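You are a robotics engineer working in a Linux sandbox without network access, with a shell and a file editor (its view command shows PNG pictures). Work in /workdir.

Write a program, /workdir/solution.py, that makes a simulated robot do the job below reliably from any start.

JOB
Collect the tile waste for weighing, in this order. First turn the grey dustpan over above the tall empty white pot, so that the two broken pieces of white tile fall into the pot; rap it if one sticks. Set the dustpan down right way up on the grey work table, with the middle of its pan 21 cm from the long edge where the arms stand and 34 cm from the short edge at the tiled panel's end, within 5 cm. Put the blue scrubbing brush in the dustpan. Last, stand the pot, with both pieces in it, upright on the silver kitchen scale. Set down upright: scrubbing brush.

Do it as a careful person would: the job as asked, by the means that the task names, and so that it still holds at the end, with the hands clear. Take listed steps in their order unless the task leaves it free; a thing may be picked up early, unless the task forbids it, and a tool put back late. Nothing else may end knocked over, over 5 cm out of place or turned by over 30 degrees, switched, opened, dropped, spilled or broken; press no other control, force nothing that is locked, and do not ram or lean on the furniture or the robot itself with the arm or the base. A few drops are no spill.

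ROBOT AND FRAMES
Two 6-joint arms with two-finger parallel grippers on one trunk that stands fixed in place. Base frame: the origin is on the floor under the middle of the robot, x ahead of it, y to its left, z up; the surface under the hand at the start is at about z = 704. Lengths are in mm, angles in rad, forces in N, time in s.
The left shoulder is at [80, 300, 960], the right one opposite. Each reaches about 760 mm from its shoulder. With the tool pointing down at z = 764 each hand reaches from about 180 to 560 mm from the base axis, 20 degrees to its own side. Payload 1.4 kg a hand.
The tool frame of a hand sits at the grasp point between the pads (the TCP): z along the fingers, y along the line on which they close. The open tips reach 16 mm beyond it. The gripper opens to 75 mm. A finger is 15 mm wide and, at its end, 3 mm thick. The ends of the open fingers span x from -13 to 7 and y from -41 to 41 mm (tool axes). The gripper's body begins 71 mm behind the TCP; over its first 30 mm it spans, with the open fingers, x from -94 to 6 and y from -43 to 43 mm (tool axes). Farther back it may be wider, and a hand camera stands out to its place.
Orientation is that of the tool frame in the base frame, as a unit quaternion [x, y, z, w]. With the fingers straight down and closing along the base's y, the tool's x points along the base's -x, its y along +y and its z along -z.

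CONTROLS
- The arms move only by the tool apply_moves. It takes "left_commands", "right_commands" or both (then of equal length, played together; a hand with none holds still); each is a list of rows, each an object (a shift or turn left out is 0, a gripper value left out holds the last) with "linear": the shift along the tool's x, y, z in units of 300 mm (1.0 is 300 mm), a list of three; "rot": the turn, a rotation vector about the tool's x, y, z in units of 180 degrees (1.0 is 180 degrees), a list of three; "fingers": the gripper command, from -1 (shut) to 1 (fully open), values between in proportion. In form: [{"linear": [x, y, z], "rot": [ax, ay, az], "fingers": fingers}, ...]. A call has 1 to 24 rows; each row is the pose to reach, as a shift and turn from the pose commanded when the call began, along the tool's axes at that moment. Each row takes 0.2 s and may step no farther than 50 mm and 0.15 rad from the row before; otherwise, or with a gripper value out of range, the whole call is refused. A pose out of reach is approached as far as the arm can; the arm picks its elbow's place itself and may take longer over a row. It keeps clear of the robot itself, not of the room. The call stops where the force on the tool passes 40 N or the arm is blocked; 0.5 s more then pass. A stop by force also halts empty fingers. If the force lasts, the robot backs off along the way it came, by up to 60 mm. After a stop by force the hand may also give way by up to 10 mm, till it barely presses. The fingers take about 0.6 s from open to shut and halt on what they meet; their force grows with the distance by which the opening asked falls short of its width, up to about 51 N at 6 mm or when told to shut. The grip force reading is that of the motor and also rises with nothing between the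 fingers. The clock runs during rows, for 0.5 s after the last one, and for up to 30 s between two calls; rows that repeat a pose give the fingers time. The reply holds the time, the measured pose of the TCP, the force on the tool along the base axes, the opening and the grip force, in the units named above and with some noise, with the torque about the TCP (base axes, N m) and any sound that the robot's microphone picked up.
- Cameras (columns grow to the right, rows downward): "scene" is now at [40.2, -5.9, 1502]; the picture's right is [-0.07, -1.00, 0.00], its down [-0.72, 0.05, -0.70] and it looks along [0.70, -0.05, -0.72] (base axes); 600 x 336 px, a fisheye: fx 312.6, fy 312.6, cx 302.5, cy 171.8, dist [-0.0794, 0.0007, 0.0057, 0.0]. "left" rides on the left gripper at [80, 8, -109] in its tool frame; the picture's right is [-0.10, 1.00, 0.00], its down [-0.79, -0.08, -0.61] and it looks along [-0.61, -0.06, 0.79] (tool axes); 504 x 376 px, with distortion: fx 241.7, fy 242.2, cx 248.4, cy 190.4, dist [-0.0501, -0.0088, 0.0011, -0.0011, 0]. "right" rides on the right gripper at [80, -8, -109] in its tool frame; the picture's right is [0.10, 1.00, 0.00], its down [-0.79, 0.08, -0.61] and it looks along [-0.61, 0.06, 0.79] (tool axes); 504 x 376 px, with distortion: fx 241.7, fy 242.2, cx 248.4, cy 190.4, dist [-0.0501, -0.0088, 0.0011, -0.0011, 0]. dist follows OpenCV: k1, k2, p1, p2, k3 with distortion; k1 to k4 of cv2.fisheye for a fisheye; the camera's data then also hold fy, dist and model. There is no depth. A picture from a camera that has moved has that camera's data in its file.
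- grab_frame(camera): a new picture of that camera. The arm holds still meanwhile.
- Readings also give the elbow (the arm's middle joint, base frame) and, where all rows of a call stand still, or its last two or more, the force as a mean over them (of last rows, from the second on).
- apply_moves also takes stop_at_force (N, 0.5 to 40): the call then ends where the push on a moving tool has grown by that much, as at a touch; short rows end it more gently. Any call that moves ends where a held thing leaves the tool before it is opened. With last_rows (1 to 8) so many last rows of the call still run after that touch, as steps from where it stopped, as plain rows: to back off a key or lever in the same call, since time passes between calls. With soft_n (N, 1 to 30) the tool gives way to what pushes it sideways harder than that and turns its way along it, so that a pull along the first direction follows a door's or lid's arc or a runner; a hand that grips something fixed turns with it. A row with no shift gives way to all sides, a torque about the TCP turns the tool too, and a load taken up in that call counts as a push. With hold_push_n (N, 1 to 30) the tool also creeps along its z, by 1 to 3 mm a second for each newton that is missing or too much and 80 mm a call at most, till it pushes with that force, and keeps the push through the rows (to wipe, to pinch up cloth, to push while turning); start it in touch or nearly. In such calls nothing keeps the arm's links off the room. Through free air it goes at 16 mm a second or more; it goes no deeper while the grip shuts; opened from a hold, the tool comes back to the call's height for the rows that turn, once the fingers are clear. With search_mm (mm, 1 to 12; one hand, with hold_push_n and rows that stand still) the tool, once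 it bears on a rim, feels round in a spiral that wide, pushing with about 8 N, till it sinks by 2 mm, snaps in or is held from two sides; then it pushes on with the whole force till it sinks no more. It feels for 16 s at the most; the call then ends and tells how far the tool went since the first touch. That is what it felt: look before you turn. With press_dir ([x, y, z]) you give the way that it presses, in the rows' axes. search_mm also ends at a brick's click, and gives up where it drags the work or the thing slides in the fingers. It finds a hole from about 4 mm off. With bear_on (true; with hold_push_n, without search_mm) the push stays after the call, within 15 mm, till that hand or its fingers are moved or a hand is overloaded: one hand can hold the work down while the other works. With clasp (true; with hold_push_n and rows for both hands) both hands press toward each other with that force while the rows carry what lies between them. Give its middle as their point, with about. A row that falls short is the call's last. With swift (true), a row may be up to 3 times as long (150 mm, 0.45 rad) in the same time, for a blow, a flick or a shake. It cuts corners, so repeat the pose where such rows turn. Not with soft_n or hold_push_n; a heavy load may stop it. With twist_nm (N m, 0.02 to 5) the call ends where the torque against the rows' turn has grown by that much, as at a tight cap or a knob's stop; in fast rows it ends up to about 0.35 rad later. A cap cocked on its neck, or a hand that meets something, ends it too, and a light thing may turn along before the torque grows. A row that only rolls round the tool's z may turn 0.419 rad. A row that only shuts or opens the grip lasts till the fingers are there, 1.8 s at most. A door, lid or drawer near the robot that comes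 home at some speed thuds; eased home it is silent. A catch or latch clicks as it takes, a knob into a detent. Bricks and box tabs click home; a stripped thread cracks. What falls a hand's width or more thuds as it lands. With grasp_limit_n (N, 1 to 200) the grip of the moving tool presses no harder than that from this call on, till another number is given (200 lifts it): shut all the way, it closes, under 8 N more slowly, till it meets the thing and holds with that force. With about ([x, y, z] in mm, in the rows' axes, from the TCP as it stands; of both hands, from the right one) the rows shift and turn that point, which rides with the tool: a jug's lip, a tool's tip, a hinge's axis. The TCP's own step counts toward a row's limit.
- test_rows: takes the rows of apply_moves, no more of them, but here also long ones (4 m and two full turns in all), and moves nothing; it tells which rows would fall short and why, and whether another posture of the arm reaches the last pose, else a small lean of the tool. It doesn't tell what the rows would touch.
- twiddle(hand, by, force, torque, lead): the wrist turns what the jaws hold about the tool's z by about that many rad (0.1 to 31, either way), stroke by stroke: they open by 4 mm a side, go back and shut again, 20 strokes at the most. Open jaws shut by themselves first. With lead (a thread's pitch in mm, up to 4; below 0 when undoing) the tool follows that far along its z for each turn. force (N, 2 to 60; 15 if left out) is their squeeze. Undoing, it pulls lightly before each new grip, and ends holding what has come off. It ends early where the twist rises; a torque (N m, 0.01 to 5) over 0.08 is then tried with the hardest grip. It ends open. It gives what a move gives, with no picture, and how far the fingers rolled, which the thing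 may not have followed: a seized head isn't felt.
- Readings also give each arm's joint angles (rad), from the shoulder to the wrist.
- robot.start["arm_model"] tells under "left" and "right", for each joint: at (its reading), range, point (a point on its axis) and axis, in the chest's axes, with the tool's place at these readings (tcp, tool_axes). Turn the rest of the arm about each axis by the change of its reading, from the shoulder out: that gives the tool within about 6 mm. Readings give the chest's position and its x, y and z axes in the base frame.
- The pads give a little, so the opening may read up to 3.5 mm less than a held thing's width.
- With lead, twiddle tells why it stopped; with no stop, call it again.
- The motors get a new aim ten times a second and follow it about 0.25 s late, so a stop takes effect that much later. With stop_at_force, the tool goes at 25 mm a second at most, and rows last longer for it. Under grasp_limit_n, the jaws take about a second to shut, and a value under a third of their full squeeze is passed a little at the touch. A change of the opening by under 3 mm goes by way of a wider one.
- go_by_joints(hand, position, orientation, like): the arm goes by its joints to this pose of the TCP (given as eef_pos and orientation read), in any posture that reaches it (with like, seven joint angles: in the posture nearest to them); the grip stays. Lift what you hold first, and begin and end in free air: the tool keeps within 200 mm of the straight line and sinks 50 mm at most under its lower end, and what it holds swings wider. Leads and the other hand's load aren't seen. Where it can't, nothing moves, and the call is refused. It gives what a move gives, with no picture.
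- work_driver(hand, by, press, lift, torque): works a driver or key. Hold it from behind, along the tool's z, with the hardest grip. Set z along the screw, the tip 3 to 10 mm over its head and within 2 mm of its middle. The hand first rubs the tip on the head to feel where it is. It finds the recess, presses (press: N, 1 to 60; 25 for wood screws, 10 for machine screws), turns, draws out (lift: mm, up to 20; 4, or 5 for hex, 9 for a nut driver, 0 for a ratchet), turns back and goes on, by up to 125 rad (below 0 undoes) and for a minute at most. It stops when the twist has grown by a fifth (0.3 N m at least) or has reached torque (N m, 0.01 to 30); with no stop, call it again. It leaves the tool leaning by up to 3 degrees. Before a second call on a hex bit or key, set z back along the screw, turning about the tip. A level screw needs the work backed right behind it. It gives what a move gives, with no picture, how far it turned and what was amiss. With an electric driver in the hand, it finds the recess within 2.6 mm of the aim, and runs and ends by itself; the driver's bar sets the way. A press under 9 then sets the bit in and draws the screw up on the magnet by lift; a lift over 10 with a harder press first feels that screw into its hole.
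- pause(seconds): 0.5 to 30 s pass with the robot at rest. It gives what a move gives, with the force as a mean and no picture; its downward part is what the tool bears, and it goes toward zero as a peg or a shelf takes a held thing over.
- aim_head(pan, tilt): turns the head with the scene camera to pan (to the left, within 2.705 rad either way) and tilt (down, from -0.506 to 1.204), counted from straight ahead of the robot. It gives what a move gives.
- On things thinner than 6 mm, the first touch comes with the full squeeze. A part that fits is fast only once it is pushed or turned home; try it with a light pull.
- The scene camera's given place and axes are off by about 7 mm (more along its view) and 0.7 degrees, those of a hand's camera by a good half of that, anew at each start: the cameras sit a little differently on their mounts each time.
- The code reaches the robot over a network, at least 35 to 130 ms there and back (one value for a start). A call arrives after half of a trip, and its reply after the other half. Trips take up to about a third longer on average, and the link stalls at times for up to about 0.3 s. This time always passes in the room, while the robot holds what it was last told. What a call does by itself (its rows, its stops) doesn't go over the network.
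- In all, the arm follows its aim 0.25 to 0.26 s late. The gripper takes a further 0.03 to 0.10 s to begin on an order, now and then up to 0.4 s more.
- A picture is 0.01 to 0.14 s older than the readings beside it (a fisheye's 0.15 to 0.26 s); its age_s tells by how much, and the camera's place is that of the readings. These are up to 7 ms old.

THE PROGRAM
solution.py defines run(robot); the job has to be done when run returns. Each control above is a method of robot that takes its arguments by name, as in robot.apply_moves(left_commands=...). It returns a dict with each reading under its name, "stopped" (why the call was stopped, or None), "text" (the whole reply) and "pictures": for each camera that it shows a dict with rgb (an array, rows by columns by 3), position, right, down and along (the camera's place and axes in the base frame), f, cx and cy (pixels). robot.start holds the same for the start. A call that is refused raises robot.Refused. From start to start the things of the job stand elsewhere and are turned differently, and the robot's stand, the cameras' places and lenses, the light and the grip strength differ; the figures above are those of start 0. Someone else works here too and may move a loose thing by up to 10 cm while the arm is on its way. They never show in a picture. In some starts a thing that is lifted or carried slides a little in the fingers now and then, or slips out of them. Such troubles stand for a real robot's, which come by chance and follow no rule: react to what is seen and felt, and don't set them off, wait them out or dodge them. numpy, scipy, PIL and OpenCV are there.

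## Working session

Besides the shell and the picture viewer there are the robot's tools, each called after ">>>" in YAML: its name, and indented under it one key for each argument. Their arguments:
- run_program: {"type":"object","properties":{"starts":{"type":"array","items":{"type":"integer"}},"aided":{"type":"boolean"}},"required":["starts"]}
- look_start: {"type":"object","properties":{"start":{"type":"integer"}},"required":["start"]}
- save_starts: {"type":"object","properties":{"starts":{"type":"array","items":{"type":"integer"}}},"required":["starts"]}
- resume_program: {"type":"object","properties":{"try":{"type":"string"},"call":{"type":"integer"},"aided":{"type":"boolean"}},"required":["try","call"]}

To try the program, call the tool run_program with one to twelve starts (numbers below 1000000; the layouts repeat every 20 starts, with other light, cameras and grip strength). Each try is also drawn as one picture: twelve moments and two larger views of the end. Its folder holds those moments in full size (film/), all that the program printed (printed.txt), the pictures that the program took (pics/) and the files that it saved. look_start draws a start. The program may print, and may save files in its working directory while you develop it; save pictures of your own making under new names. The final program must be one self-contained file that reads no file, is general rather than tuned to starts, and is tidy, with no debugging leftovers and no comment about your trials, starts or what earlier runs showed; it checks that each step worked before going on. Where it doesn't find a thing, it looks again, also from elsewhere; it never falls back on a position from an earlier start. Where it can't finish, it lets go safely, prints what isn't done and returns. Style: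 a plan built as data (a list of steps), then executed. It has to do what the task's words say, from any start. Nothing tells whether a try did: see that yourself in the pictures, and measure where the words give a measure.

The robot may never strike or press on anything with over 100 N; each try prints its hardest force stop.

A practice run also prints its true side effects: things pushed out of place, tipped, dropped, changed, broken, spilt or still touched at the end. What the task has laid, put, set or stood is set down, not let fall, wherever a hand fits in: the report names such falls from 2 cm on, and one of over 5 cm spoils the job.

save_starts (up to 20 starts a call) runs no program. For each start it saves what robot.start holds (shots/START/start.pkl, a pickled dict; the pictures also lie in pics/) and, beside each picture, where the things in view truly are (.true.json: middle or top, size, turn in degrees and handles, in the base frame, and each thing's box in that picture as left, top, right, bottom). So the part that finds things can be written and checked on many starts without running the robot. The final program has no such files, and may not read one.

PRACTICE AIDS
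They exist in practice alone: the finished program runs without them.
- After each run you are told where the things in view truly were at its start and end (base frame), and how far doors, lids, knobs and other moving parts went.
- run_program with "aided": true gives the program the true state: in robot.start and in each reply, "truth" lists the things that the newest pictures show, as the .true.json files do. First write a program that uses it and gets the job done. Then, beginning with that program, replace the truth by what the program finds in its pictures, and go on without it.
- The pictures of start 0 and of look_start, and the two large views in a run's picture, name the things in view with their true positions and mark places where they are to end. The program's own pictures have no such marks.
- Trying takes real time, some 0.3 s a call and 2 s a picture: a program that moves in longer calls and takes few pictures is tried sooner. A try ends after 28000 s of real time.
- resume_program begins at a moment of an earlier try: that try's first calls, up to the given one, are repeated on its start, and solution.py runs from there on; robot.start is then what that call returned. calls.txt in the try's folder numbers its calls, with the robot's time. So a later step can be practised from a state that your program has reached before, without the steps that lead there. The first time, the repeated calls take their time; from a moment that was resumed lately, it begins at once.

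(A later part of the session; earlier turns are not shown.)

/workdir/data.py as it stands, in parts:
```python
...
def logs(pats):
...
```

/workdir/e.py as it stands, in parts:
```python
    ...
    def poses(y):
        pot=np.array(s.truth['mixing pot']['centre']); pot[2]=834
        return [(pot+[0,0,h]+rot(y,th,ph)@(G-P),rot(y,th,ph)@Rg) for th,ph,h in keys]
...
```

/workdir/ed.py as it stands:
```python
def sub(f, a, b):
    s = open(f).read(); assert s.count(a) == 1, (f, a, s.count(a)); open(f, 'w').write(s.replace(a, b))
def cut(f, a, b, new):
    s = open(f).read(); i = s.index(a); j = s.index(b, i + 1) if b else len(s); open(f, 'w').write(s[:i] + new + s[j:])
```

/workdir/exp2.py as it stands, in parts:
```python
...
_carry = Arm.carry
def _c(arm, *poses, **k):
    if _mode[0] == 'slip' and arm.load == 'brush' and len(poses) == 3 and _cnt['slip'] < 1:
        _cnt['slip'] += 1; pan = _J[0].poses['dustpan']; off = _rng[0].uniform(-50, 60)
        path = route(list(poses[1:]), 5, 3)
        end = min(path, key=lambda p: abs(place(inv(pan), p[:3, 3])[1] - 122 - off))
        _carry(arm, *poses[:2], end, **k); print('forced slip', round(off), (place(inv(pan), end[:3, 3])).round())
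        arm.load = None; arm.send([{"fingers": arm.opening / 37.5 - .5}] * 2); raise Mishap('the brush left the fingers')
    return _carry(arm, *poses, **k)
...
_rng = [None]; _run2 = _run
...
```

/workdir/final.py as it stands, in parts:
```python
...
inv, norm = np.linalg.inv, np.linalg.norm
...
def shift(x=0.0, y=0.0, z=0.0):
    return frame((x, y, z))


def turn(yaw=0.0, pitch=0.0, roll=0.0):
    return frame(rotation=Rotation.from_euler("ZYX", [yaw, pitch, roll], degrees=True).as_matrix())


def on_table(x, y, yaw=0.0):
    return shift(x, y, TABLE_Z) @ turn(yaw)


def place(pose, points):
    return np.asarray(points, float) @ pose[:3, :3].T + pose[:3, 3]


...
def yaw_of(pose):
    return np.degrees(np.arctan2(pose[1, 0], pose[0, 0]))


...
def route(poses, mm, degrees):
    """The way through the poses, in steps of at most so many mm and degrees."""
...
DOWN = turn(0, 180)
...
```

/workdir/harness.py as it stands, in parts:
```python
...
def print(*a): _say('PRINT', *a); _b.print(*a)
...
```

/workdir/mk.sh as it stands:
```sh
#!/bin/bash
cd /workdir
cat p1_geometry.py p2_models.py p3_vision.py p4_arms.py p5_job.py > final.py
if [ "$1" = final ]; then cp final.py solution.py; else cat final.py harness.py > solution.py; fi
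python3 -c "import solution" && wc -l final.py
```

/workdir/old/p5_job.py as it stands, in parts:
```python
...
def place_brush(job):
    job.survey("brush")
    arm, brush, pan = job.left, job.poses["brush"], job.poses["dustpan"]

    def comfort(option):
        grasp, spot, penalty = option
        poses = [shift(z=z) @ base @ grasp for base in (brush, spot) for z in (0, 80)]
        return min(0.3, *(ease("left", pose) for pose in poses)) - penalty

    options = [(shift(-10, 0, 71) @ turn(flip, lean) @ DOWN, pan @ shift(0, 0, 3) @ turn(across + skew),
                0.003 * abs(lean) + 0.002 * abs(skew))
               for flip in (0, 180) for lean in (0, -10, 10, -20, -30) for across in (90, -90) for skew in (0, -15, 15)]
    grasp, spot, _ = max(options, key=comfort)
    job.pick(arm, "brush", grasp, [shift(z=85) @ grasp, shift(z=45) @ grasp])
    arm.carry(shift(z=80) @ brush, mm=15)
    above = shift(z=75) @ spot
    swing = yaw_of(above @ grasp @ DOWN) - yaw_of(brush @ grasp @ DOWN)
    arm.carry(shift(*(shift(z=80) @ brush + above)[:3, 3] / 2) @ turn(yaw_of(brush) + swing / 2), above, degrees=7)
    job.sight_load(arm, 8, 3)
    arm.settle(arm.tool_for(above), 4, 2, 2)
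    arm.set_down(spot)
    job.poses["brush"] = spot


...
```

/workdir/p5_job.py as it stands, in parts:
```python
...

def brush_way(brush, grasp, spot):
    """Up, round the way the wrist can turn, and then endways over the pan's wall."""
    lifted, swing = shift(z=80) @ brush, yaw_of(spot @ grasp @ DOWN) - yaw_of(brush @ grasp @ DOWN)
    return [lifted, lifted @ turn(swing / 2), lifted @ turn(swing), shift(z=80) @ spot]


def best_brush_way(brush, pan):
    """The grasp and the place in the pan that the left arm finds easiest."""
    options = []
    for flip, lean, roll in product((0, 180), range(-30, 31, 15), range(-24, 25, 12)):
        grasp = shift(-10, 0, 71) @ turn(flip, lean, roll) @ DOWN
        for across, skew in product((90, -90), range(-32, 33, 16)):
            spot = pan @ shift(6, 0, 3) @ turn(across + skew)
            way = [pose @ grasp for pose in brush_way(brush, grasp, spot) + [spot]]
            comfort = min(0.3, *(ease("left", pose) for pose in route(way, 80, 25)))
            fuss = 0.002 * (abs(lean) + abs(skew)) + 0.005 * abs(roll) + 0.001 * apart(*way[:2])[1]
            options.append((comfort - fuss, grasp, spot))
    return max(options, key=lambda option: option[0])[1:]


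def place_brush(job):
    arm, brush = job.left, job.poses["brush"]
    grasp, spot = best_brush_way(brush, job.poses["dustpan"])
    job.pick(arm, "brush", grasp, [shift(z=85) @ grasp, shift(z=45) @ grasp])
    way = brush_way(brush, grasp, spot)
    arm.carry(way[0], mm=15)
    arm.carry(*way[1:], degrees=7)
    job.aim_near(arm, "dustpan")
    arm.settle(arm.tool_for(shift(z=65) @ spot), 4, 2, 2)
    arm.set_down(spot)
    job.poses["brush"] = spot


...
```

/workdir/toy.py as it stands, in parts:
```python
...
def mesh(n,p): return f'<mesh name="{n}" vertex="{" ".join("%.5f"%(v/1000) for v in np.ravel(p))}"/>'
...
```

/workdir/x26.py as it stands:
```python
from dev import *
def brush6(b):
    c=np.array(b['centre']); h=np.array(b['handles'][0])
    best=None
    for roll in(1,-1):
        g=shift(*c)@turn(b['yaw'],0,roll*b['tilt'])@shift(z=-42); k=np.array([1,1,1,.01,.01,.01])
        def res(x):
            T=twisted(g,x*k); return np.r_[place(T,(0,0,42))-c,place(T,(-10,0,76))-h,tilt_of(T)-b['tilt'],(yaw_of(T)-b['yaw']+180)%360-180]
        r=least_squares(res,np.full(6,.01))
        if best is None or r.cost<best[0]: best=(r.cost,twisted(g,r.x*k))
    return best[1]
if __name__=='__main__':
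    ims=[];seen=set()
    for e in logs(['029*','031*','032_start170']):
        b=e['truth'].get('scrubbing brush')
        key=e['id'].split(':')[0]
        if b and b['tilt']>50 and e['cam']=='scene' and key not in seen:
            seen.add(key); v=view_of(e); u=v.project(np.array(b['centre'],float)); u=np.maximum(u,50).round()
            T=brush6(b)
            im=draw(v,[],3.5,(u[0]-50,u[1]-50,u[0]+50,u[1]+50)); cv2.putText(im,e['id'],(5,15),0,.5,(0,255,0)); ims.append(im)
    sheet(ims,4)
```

View /workdir/pics/a.png

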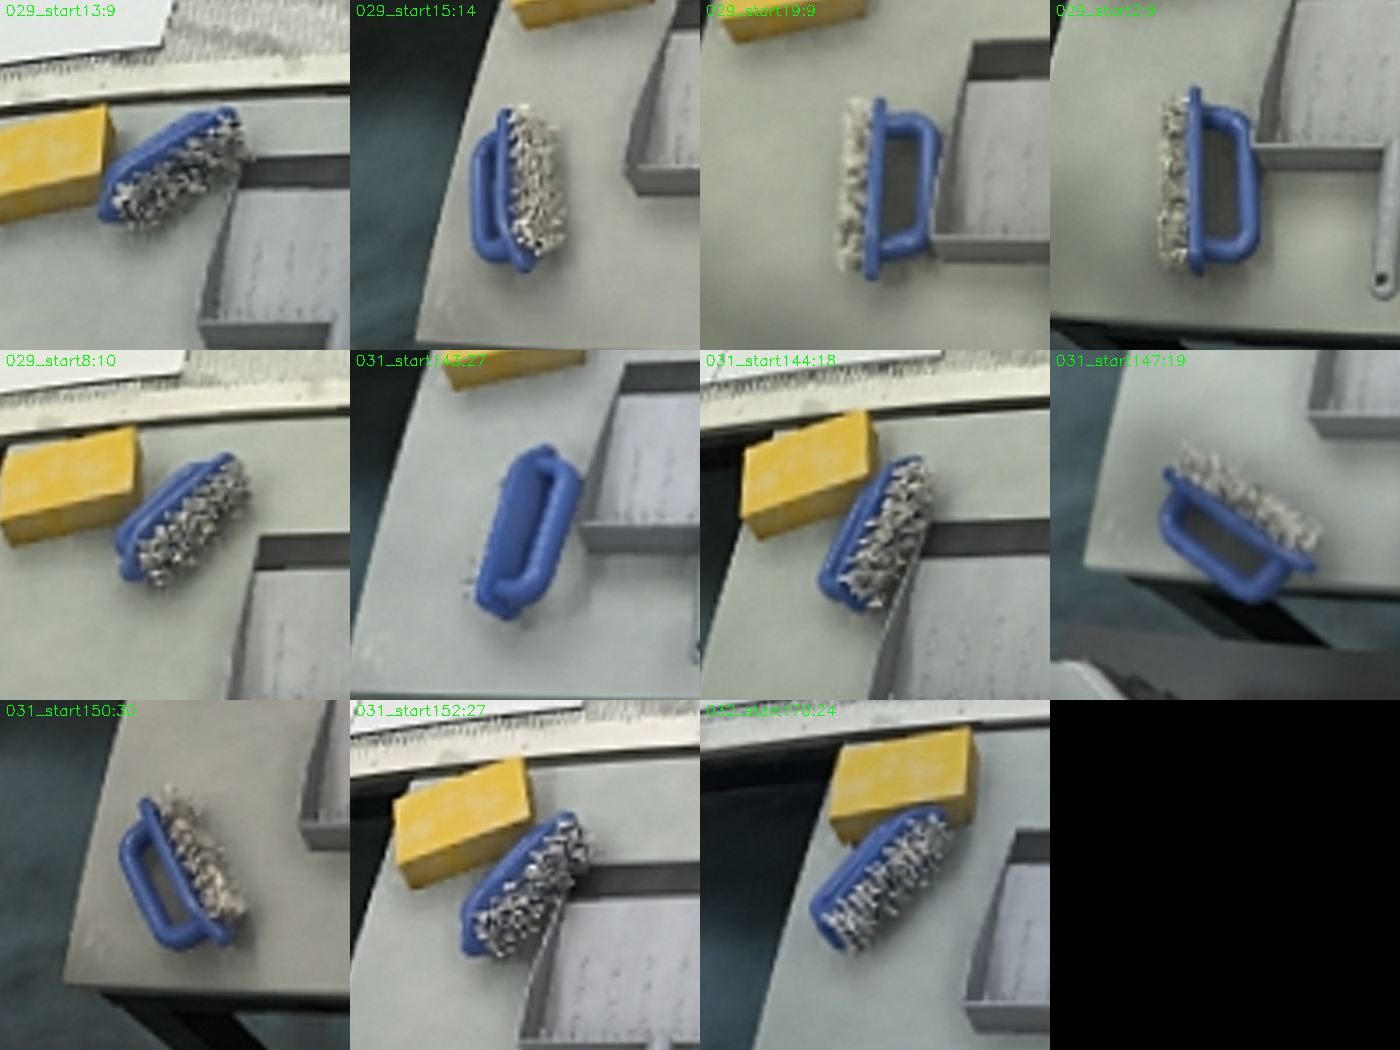

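```bash
cd /workdir && python3 - <<'E'
from dev import *
from x26 import brush6
for e in logs(['028*','032*']):
    if 'aim_near' in e['tag'] and 'scrubbing brush' in e['truth']:
        b=e['truth']['scrubbing brush']; K=e['known']; p=K['dustpan top']; pan=on_table(*p['top'][:2],p['yaw'])
        b0=[x for x in logs([e['id'].split(':')[0]])][0]['truth']['scrubbing brush']
        print(e['id'],'low %.0f'%(b['foot_top_z'][0]-704),'mid %.0f'%(b['centre'][2]-746),'tilt',b['tilt'],'at',place(inv(pan),b['centre'])[:2].round(),'yaw',b['yaw'],'from',place(inv(pan),b0['centre'])[:2].round(),b0['yaw'],'pan',p['top'][:2])
E
grep -h "place_brush" runs/032_start170/full.txt | cut -c1-200 | head -20
```

```text
028_start123:25 low 86 mid 89 tilt 2 at [12. 13.] yaw -90.0 from [-85. 248.] -26.0 pan [559.0, 143.0]
028_start125:18 low 70 mid 73 tilt 3 at [ 3. -6.] yaw 90.0 from [ 47. 271.] 85.0 pan [451.0, 235.0]
028_start126:18 low 87 mid 89 tilt 1 at [14. 10.] yaw 89.0 from [-49. 266.] 118.0 pan [553.0, 189.0]
028_start127:19 low 80 mid 86 tilt 4 at [ 5. 12.] yaw -92.0 from [-141.  195.] -167.0 pan [467.0, 189.0]
028_start128:28 low 94 mid 96 tilt 2 at [ 9. 10.] yaw 105.0 from [ -5. 235.] 155.0 pan [555.0, 142.0]
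028_start129:24 low 84 mid 91 tilt 5 at [-5.  2.] yaw 90.0 from [-97. 258.] 59.0 pan [510.0, 188.0]
028_start130:27 low 93 mid 96 tilt 2 at [2. 2.] yaw -93.0 from [-63. 261.] -156.0 pan [508.0, 141.0]
028_start131:18 low 93 mid 95 tilt 2 at [-1.  3.] yaw 89.0 from [-115.  242.] 135.0 pan [503.0, 243.0]
028_start133:27 low 85 mid 88 tilt 3 at [ 7. -6.] yaw 91.0 from [ 16. 252.] 87.0 pan [518.0, 194.0]
028_start134:19 low 88 mid 91 tilt 2 at [11. 17.] yaw -90.0 from [-93. 265.] 4.0 pan [544.0, 240.0]
028_start135:18 low 85 mid 91 tilt 4 at [-1. -2.] yaw -90.0 from [-145.  246.] -143.0 pan [512.0, 195.0]
028_start140:18 low 84 mid 91 tilt 4 at [-8. 12.] yaw -91.0 from [-122.  229.] -160.0 pan [460.0, 243.0]
032_start160:19 low 78 mid 82 tilt 3 at [-4. 16.] yaw -91.0 from [-119.  232.] -160.0 pan [457.0, 240.0]
032_start161:23 low 87 mid 88 tilt 1 at [ 4. -5.] yaw 88.0 from [-34. 256.] 116.0 pan [554.0, 187.0]
032_start162:18 low 84 mid 85 tilt 1 at [5. 1.] yaw -75.0 from [-138.  251.] -31.0 pan [454.0, 191.0]
032_start163:25 low 86 mid 90 tilt 3 at [ 1. 13.] yaw -58.0 from [-84. 254.] -26.0 pan [562.0, 138.0]
032_start164:18 low 98 mid 98 tilt 1 at [ 7. -2.] yaw -93.0 from [-105.  258.] 179.0 pan [454.0, 235.0]
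032_start165:18 low 79 mid 80 tilt 1 at [ 5. -8.] yaw 91.0 from [ 45. 270.] 85.0 pan [453.0, 236.0]
032_start166:18 low 88 mid 92 tilt 3 at [11.  7.] yaw 89.0 from [-53. 267.] 118.0 pan [557.0, 188.0]
032_start167:22 low 80 mid 84 tilt 3 at [ 3. 12.] yaw -90.0 from [-126.  204.] -167.0 pan [455.0, 182.0]
032_start168:24 low 94 mid 96 tilt 2 at [1. 3.] yaw 91.0 from [-10. 236.] 155.0 pan [560.0, 141.0]
032_start169:24 low 91 mid 93 tilt 1 at [ 7. -4.] yaw 89.0 from [-97. 257.] 59.0 pan [505.0, 187.0]
032_start171:18 low 89 mid 90 tilt 1 at [9. 7.] yaw 88.0 from [-117.  238.] 135.0 pan [505.0, 247.0]
 150.3 l place_brush/pick/fingers 2 [229.6 581.3 980.2] [60.1 -29.7 -0.5] w 65.7 F [-2 -4 -1] lag [-1 0 -0 0 0 -0] ease 0.77 0.77 
 152.8 l place_brush/pick/move 9 [462.3 416.7 866.9] [23.7 -0.2 0.2] w 65.7 F [-11 -4 -1] lag [1 -6 -6 -0 0 -0] ease 0.34 0.36 
 153.7 l place_brush/pick/move 1 [465.4 411.4 861.3] [23.8 0.1 0.1] w 65.7 F [-7 -1 0] lag [1 -5 -6 -0 0 -0] ease 0.35 0.37 
  PIC 21 left place_brush/pick ustpan [470 142 736] t0 | ng pot [443 -133 769] t0 | brush [445 402 746] t0 | tri [488 -131 739] t105 | quad [435 -123 712] t0
 155.2 l place_brush/pick/move 3 [459.4 400.7 819.2] [19.7 2.7 1.1] w 65.7 F [-2 -0 2] lag [-4 -2 -6 0 1 -1] ease 0.44 0.46 
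 156.0 l place_brush/pick/settle/move 1 [454.5 404.3 815.8] [19.2 3.3 2.1] w 65.7 F [7 1 -0] lag [-4 -2 -4 0 0 -1] ease 0.44 0.46 
  PIC 22 left place_brush/pick ustpan [470 142 736] t0 | ng pot [443 -133 769] t0 | brush [445 402 746] t0 | tri [488 -131 739] t105 | quad [435 -123 712] t0
 157.6 l place_brush/pick/move 3 [452.3 403.8 775.9] [18.9 2.6 1.8] w 65.7 F [1 -0 2] lag [-5 -1 -7 -0 1 -1] ease 0.58 0.60 
 158.5 l place_brush/pick/settle/move 1 [450.1 403.8 771 ] [18.9 3.3 1.9] w 65.7 F [0 -1 2] lag [-3 -1 -5 -0 0 -1] ease 0.59 0.60 
 159.4 l place_brush/pick/settle/move 1 [450.6 404.2 771.5] [19 3.3 1.7] w 65.7 F [-4 -1 0] lag [-2 -0 -3 -0 -0 -0] ease 0.58 0.60 
  PIC 23 left place_brush/pick ustpan [470 142 736] t0 | ng pot [443 -133 769] t0 | brush [445 402 746] t0 | tri [488 -131 739] t105 | quad [435 -123 712] t0
 161.1 l place_brush/pick/fingers 2 [450.9 404.8 771.5] [18.9 3.2 1.8] w 24.7 F [0 -0 2] lag [-2 -1 -3 -0 0 -0] ease 0.58 0.60 
 162.9 l place_brush/carry/move 6 [447.2 403.2 836.7] [19 4.7 1.8] w 25.3 F [1 0 -5] lag [2 1 11 0 -1 -0] ease 0.36 0.36 
 166.8 l place_brush/carry/move 20 [473.7 295.9 861.5] [83.7 -0.6 2.1] w 0.0 F [2 -0 0] lag [0 0 0 0 0 0] ease 0.43 0.43 stopped in row 16 (left hand): the held thing left the tool; the commanded pose
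 191.7 l place_brush/pick/fingers 2 [230.5 580.4 979.4] [60 -30 -0.1] w 65.8 F [0 -2 -1] lag [-0 -1 -0 -0 -0 0] ease 0.78 0.78 
 194.9 l place_brush/pick/move 13 [580.8 385.6 864 ] [-34.4 -15.1 12.1] w 65.8 F [-12 -1 -2] lag [2 -3 -4 0 0 -1] ease 0.35 0.35 
 195.8 l place_brush/pick/move 1 [581.8 380.6 860.1] [-35.2 -14.8 12 ] w 65.8 F [-4 1 1] lag [3 -2 -4 -0 -0 -0] ease 0.35 0.34 
  PIC 27 left place_brush/pick ustpan [470 141 736] t0 | ng pot [443 -133 769] t0 | brush [582 379 730] t106 | tri [488 -131 739] t105 | quad [435 -123 712] t0
 197.4 l place_brush/pick/move 2 [588.8 389.9 838.3] [-40.9 -13.4 13.5] w 65.8 F [5 -1 1] lag [-0 2 -6 0 1 0] ease 0.36 0.35 
 198.3 l place_brush/pick/settle/move 1 [586.1 394.2 836.3] [-40.4 -12.7 13.4] w 65.8 F [-2 -1 0] lag [-1 2 -6 0 1 0] ease 0.36 0.34 
```

```bash
cd /workdir && cat > toy3.py <<'E'
import mujoco, numpy as np, sys
from toy import mesh,R
from collections import Counter
def model(mu=.6,soft=.008):
    w=[(x,y,z) for y in(122,119.5) for x,z in((-80,0),(-80,46),(-25,45),(133,1),(133,0))]
    ridge=[(x,y,z) for y in(-120,120) for x,z in((87,0),(87,8),(92,8),(133,1),(133,0))]
    plan=[(-81.5,14),(-78,21),(-70,24),(20,30),(40,31),(60,22),(75,7.5),(81.5,1)]
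    back=[(x,y*s,z) for x,y in plan for s in(1,-1) for z in(26,34.5)]; br=[(x*.93,y*s*.9,z) for x,y in plan for s in(1,-1) for z in(0,26)]
    ms=mesh('w',w)+mesh('r',ridge)+mesh('b',back)+mesh('s',br)
    return mujoco.MjModel.from_xml_string(f'''<mujoco><option timestep=".002" cone="elliptic" impratio="5"><flag multiccd="enable"/></option><default><geom friction="{mu} .005 .0001" solref="{soft} 1"/></default><asset>{ms}</asset><worldbody><geom type="plane" size="1 1 1"/>
<geom type="box" size=".035 .055 .023" pos=".172 .235 .023"/>
<body name="pan"><freejoint/><geom type="box" size=".1 .122 .0015" pos="0.02 0 .0015" mass=".1"/><geom type="box" size=".0015 .122 .023" pos="-.079 0 .023" mass=".03"/><geom type="mesh" mesh="w" mass=".01"/><geom type="mesh" mesh="r" mass=".01"/></body>
<body name="q"><freejoint/><geom type="mesh" mesh="b" mass=".06"/><geom type="mesh" mesh="s" mass=".04"/><geom type="capsule" fromto="-.055 0 .074 .035 0 .074" size=".010" mass=".025"/><geom type="capsule" fromto="-.066 0 .036 -.062 0 .068" size=".010" mass=".008"/><geom type="capsule" fromto=".046 0 .036 .042 0 .068" size=".010" mass=".008"/></body></worldbody></mujoco>''')
def drop(m,x,y,h,yaw,v,rng):
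    d=mujoco.MjData(m); d.qpos[7:10]=np.array((x,y,h))/1000
    d.qpos[10:14]=R.from_euler('ZYX',[yaw,*rng.normal(0,2,2)],degrees=True).as_quat(scalar_first=True); d.qvel[6:9]=v; d.qvel[9:12]=rng.normal(0,.3,3)
    mujoco.mj_step(m,d,700)
    M=R.from_quat(d.qpos[10:14],scalar_first=True).as_matrix(); t=np.degrees(np.arccos(M[2,2]))
    return 'up' if t<10 else 'lean' if t<27 else 'steep' if t<50 else 'side'
if __name__=='__main__':
    rng=np.random.default_rng(0); m=model()
    for x,h in((-40,86),(6,86),(-45,62),(-20,62),(6,62),(30,56),(50,50),(50,62),(70,45)):
        for yaw in(90,-90):
            C=Counter(drop(m,x+rng.normal(0,7),y,max(h+rng.normal(0,6),np.interp(x-35,[-25,133],[46,1])+4),yaw+rng.normal(0,8),(0,-.15,0),rng) for y in np.linspace(30,230,60))
            print(x,h,yaw,dict(sorted(C.items())))
    for h in(86,60): print('free',h,Counter(drop(m,0,330,h,rng.uniform(0,360),(0,-.15,0),rng) for _ in range(40)))
E
time python3 toy3.py
```

```text
-40 86 90 {'lean': 16, 'side': 23, 'steep': 8, 'up': 13}
-40 86 -90 {'lean': 14, 'side': 24, 'steep': 7, 'up': 15}
6 86 90 {'lean': 5, 'side': 40, 'up': 15}
6 86 -90 {'lean': 4, 'side': 40, 'up': 16}
-45 62 90 {'lean': 20, 'side': 13, 'steep': 13, 'up': 14}
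-45 62 -90 {'lean': 23, 'side': 11, 'steep': 12, 'up': 14}
-20 62 90 {'lean': 12, 'side': 33, 'steep': 2, 'up': 13}
-20 62 -90 {'lean': 12, 'side': 30, 'steep': 3, 'up': 15}
6 62 90 {'lean': 5, 'side': 40, 'up': 15}
6 62 -90 {'lean': 12, 'side': 34, 'up': 14}
30 56 90 {'lean': 15, 'side': 29, 'up': 16}
30 56 -90 {'lean': 8, 'side': 36, 'up': 16}
50 50 90 {'lean': 16, 'side': 26, 'up': 18}
50 50 -90 {'lean': 17, 'side': 26, 'up': 17}
50 62 90 {'lean': 10, 'side': 35, 'up': 15}
50 62 -90 {'lean': 14, 'side': 32, 'up': 14}
70 45 90 {'lean': 23, 'side': 21, 'up': 16}
70 45 -90 {'lean': 21, 'side': 19, 'up': 20}
free 86 Counter({'up': 37, 'side': 3})
free 60 Counter({'up': 39, 'side': 1})
real	0m48.390s
user	0m47.788s
sys	0m0.159s
```

```bash
cd /workdir && python3 - <<'E'
from ed import *
cut('p5_job.py','def brush_way(','def best_brush_way','''def brush_way(brush, grasp, pan, spot):
    """Up, round the way the wrist can turn, and then low and endways over the level part of the pan's wall."""
    lifted, swing = shift(z=62) @ brush, yaw_of(spot @ grasp @ DOWN) - yaw_of(brush @ grasp @ DOWN)
    aside = (inv(pan) @ brush)[1, 3]
    crossing = [pan @ shift(-50, share * aside, 60) @ inv(pan) @ spot for share in (0.85, 0.15)]
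    return [shift(z=16) @ lifted, lifted @ turn(swing / 2), lifted @ turn(swing), *crossing, shift(z=65) @ spot]


''')
sub('p5_job.py','brush_way(brush, grasp, spot) + [spot]]','brush_way(brush, grasp, pan, spot) + [spot]]')
sub('p5_job.py','''    arm, brush = job.left, job.poses["brush"]
    grasp, spot = best_brush_way(brush, job.poses["dustpan"])
''','''    arm, brush, pan = job.left, job.poses["brush"], job.poses["dustpan"]
    grasp, spot = best_brush_way(brush, pan)
''')
sub('p5_job.py','way = brush_way(brush, grasp, spot)','way = brush_way(brush, grasp, pan, spot)')
sub('exp2.py',"len(poses) == 3 and _cnt['slip'] < 1","len(poses) == 5 and _cnt['slip'] < 1")
sub('exp2.py',"off = _rng[0].uniform(-50, 60)","off = _rng[0].uniform(-60, 70)")
sub('exp2.py',"route(list(poses[1:]), 5, 3)","route(list(poses[2:4]), 5, 3)")
sub('exp2.py',"_carry(arm, *poses[:2], end, **k)","_carry(arm, *poses[:3], end, **k)")
E
./mk.sh; (cat final.py harness.py; echo 'MODE="slip"'; cat exp2.py) > solution.py; python3 -c "import solution"; grep -n "def brush_way" -A8 p5_job.py
```

```text
1025 final.py
367:def brush_way(brush, grasp, pan, spot):
368-    """Up, round the way the wrist can turn, and then low and endways over the level part of the pan's wall."""
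369-    lifted, swing = shift(z=62) @ brush, yaw_of(spot @ grasp @ DOWN) - yaw_of(brush @ grasp @ DOWN)
370-    aside = (inv(pan) @ brush)[1, 3]
371-    crossing = [pan @ shift(-50, share * aside, 60) @ inv(pan) @ spot for share in (0.85, 0.15)]
372-    return [shift(z=16) @ lifted, lifted @ turn(swing / 2), lifted @ turn(swing), *crossing, shift(z=65) @ spot]
373-
374-
375-def best_brush_way(brush, pan):
```

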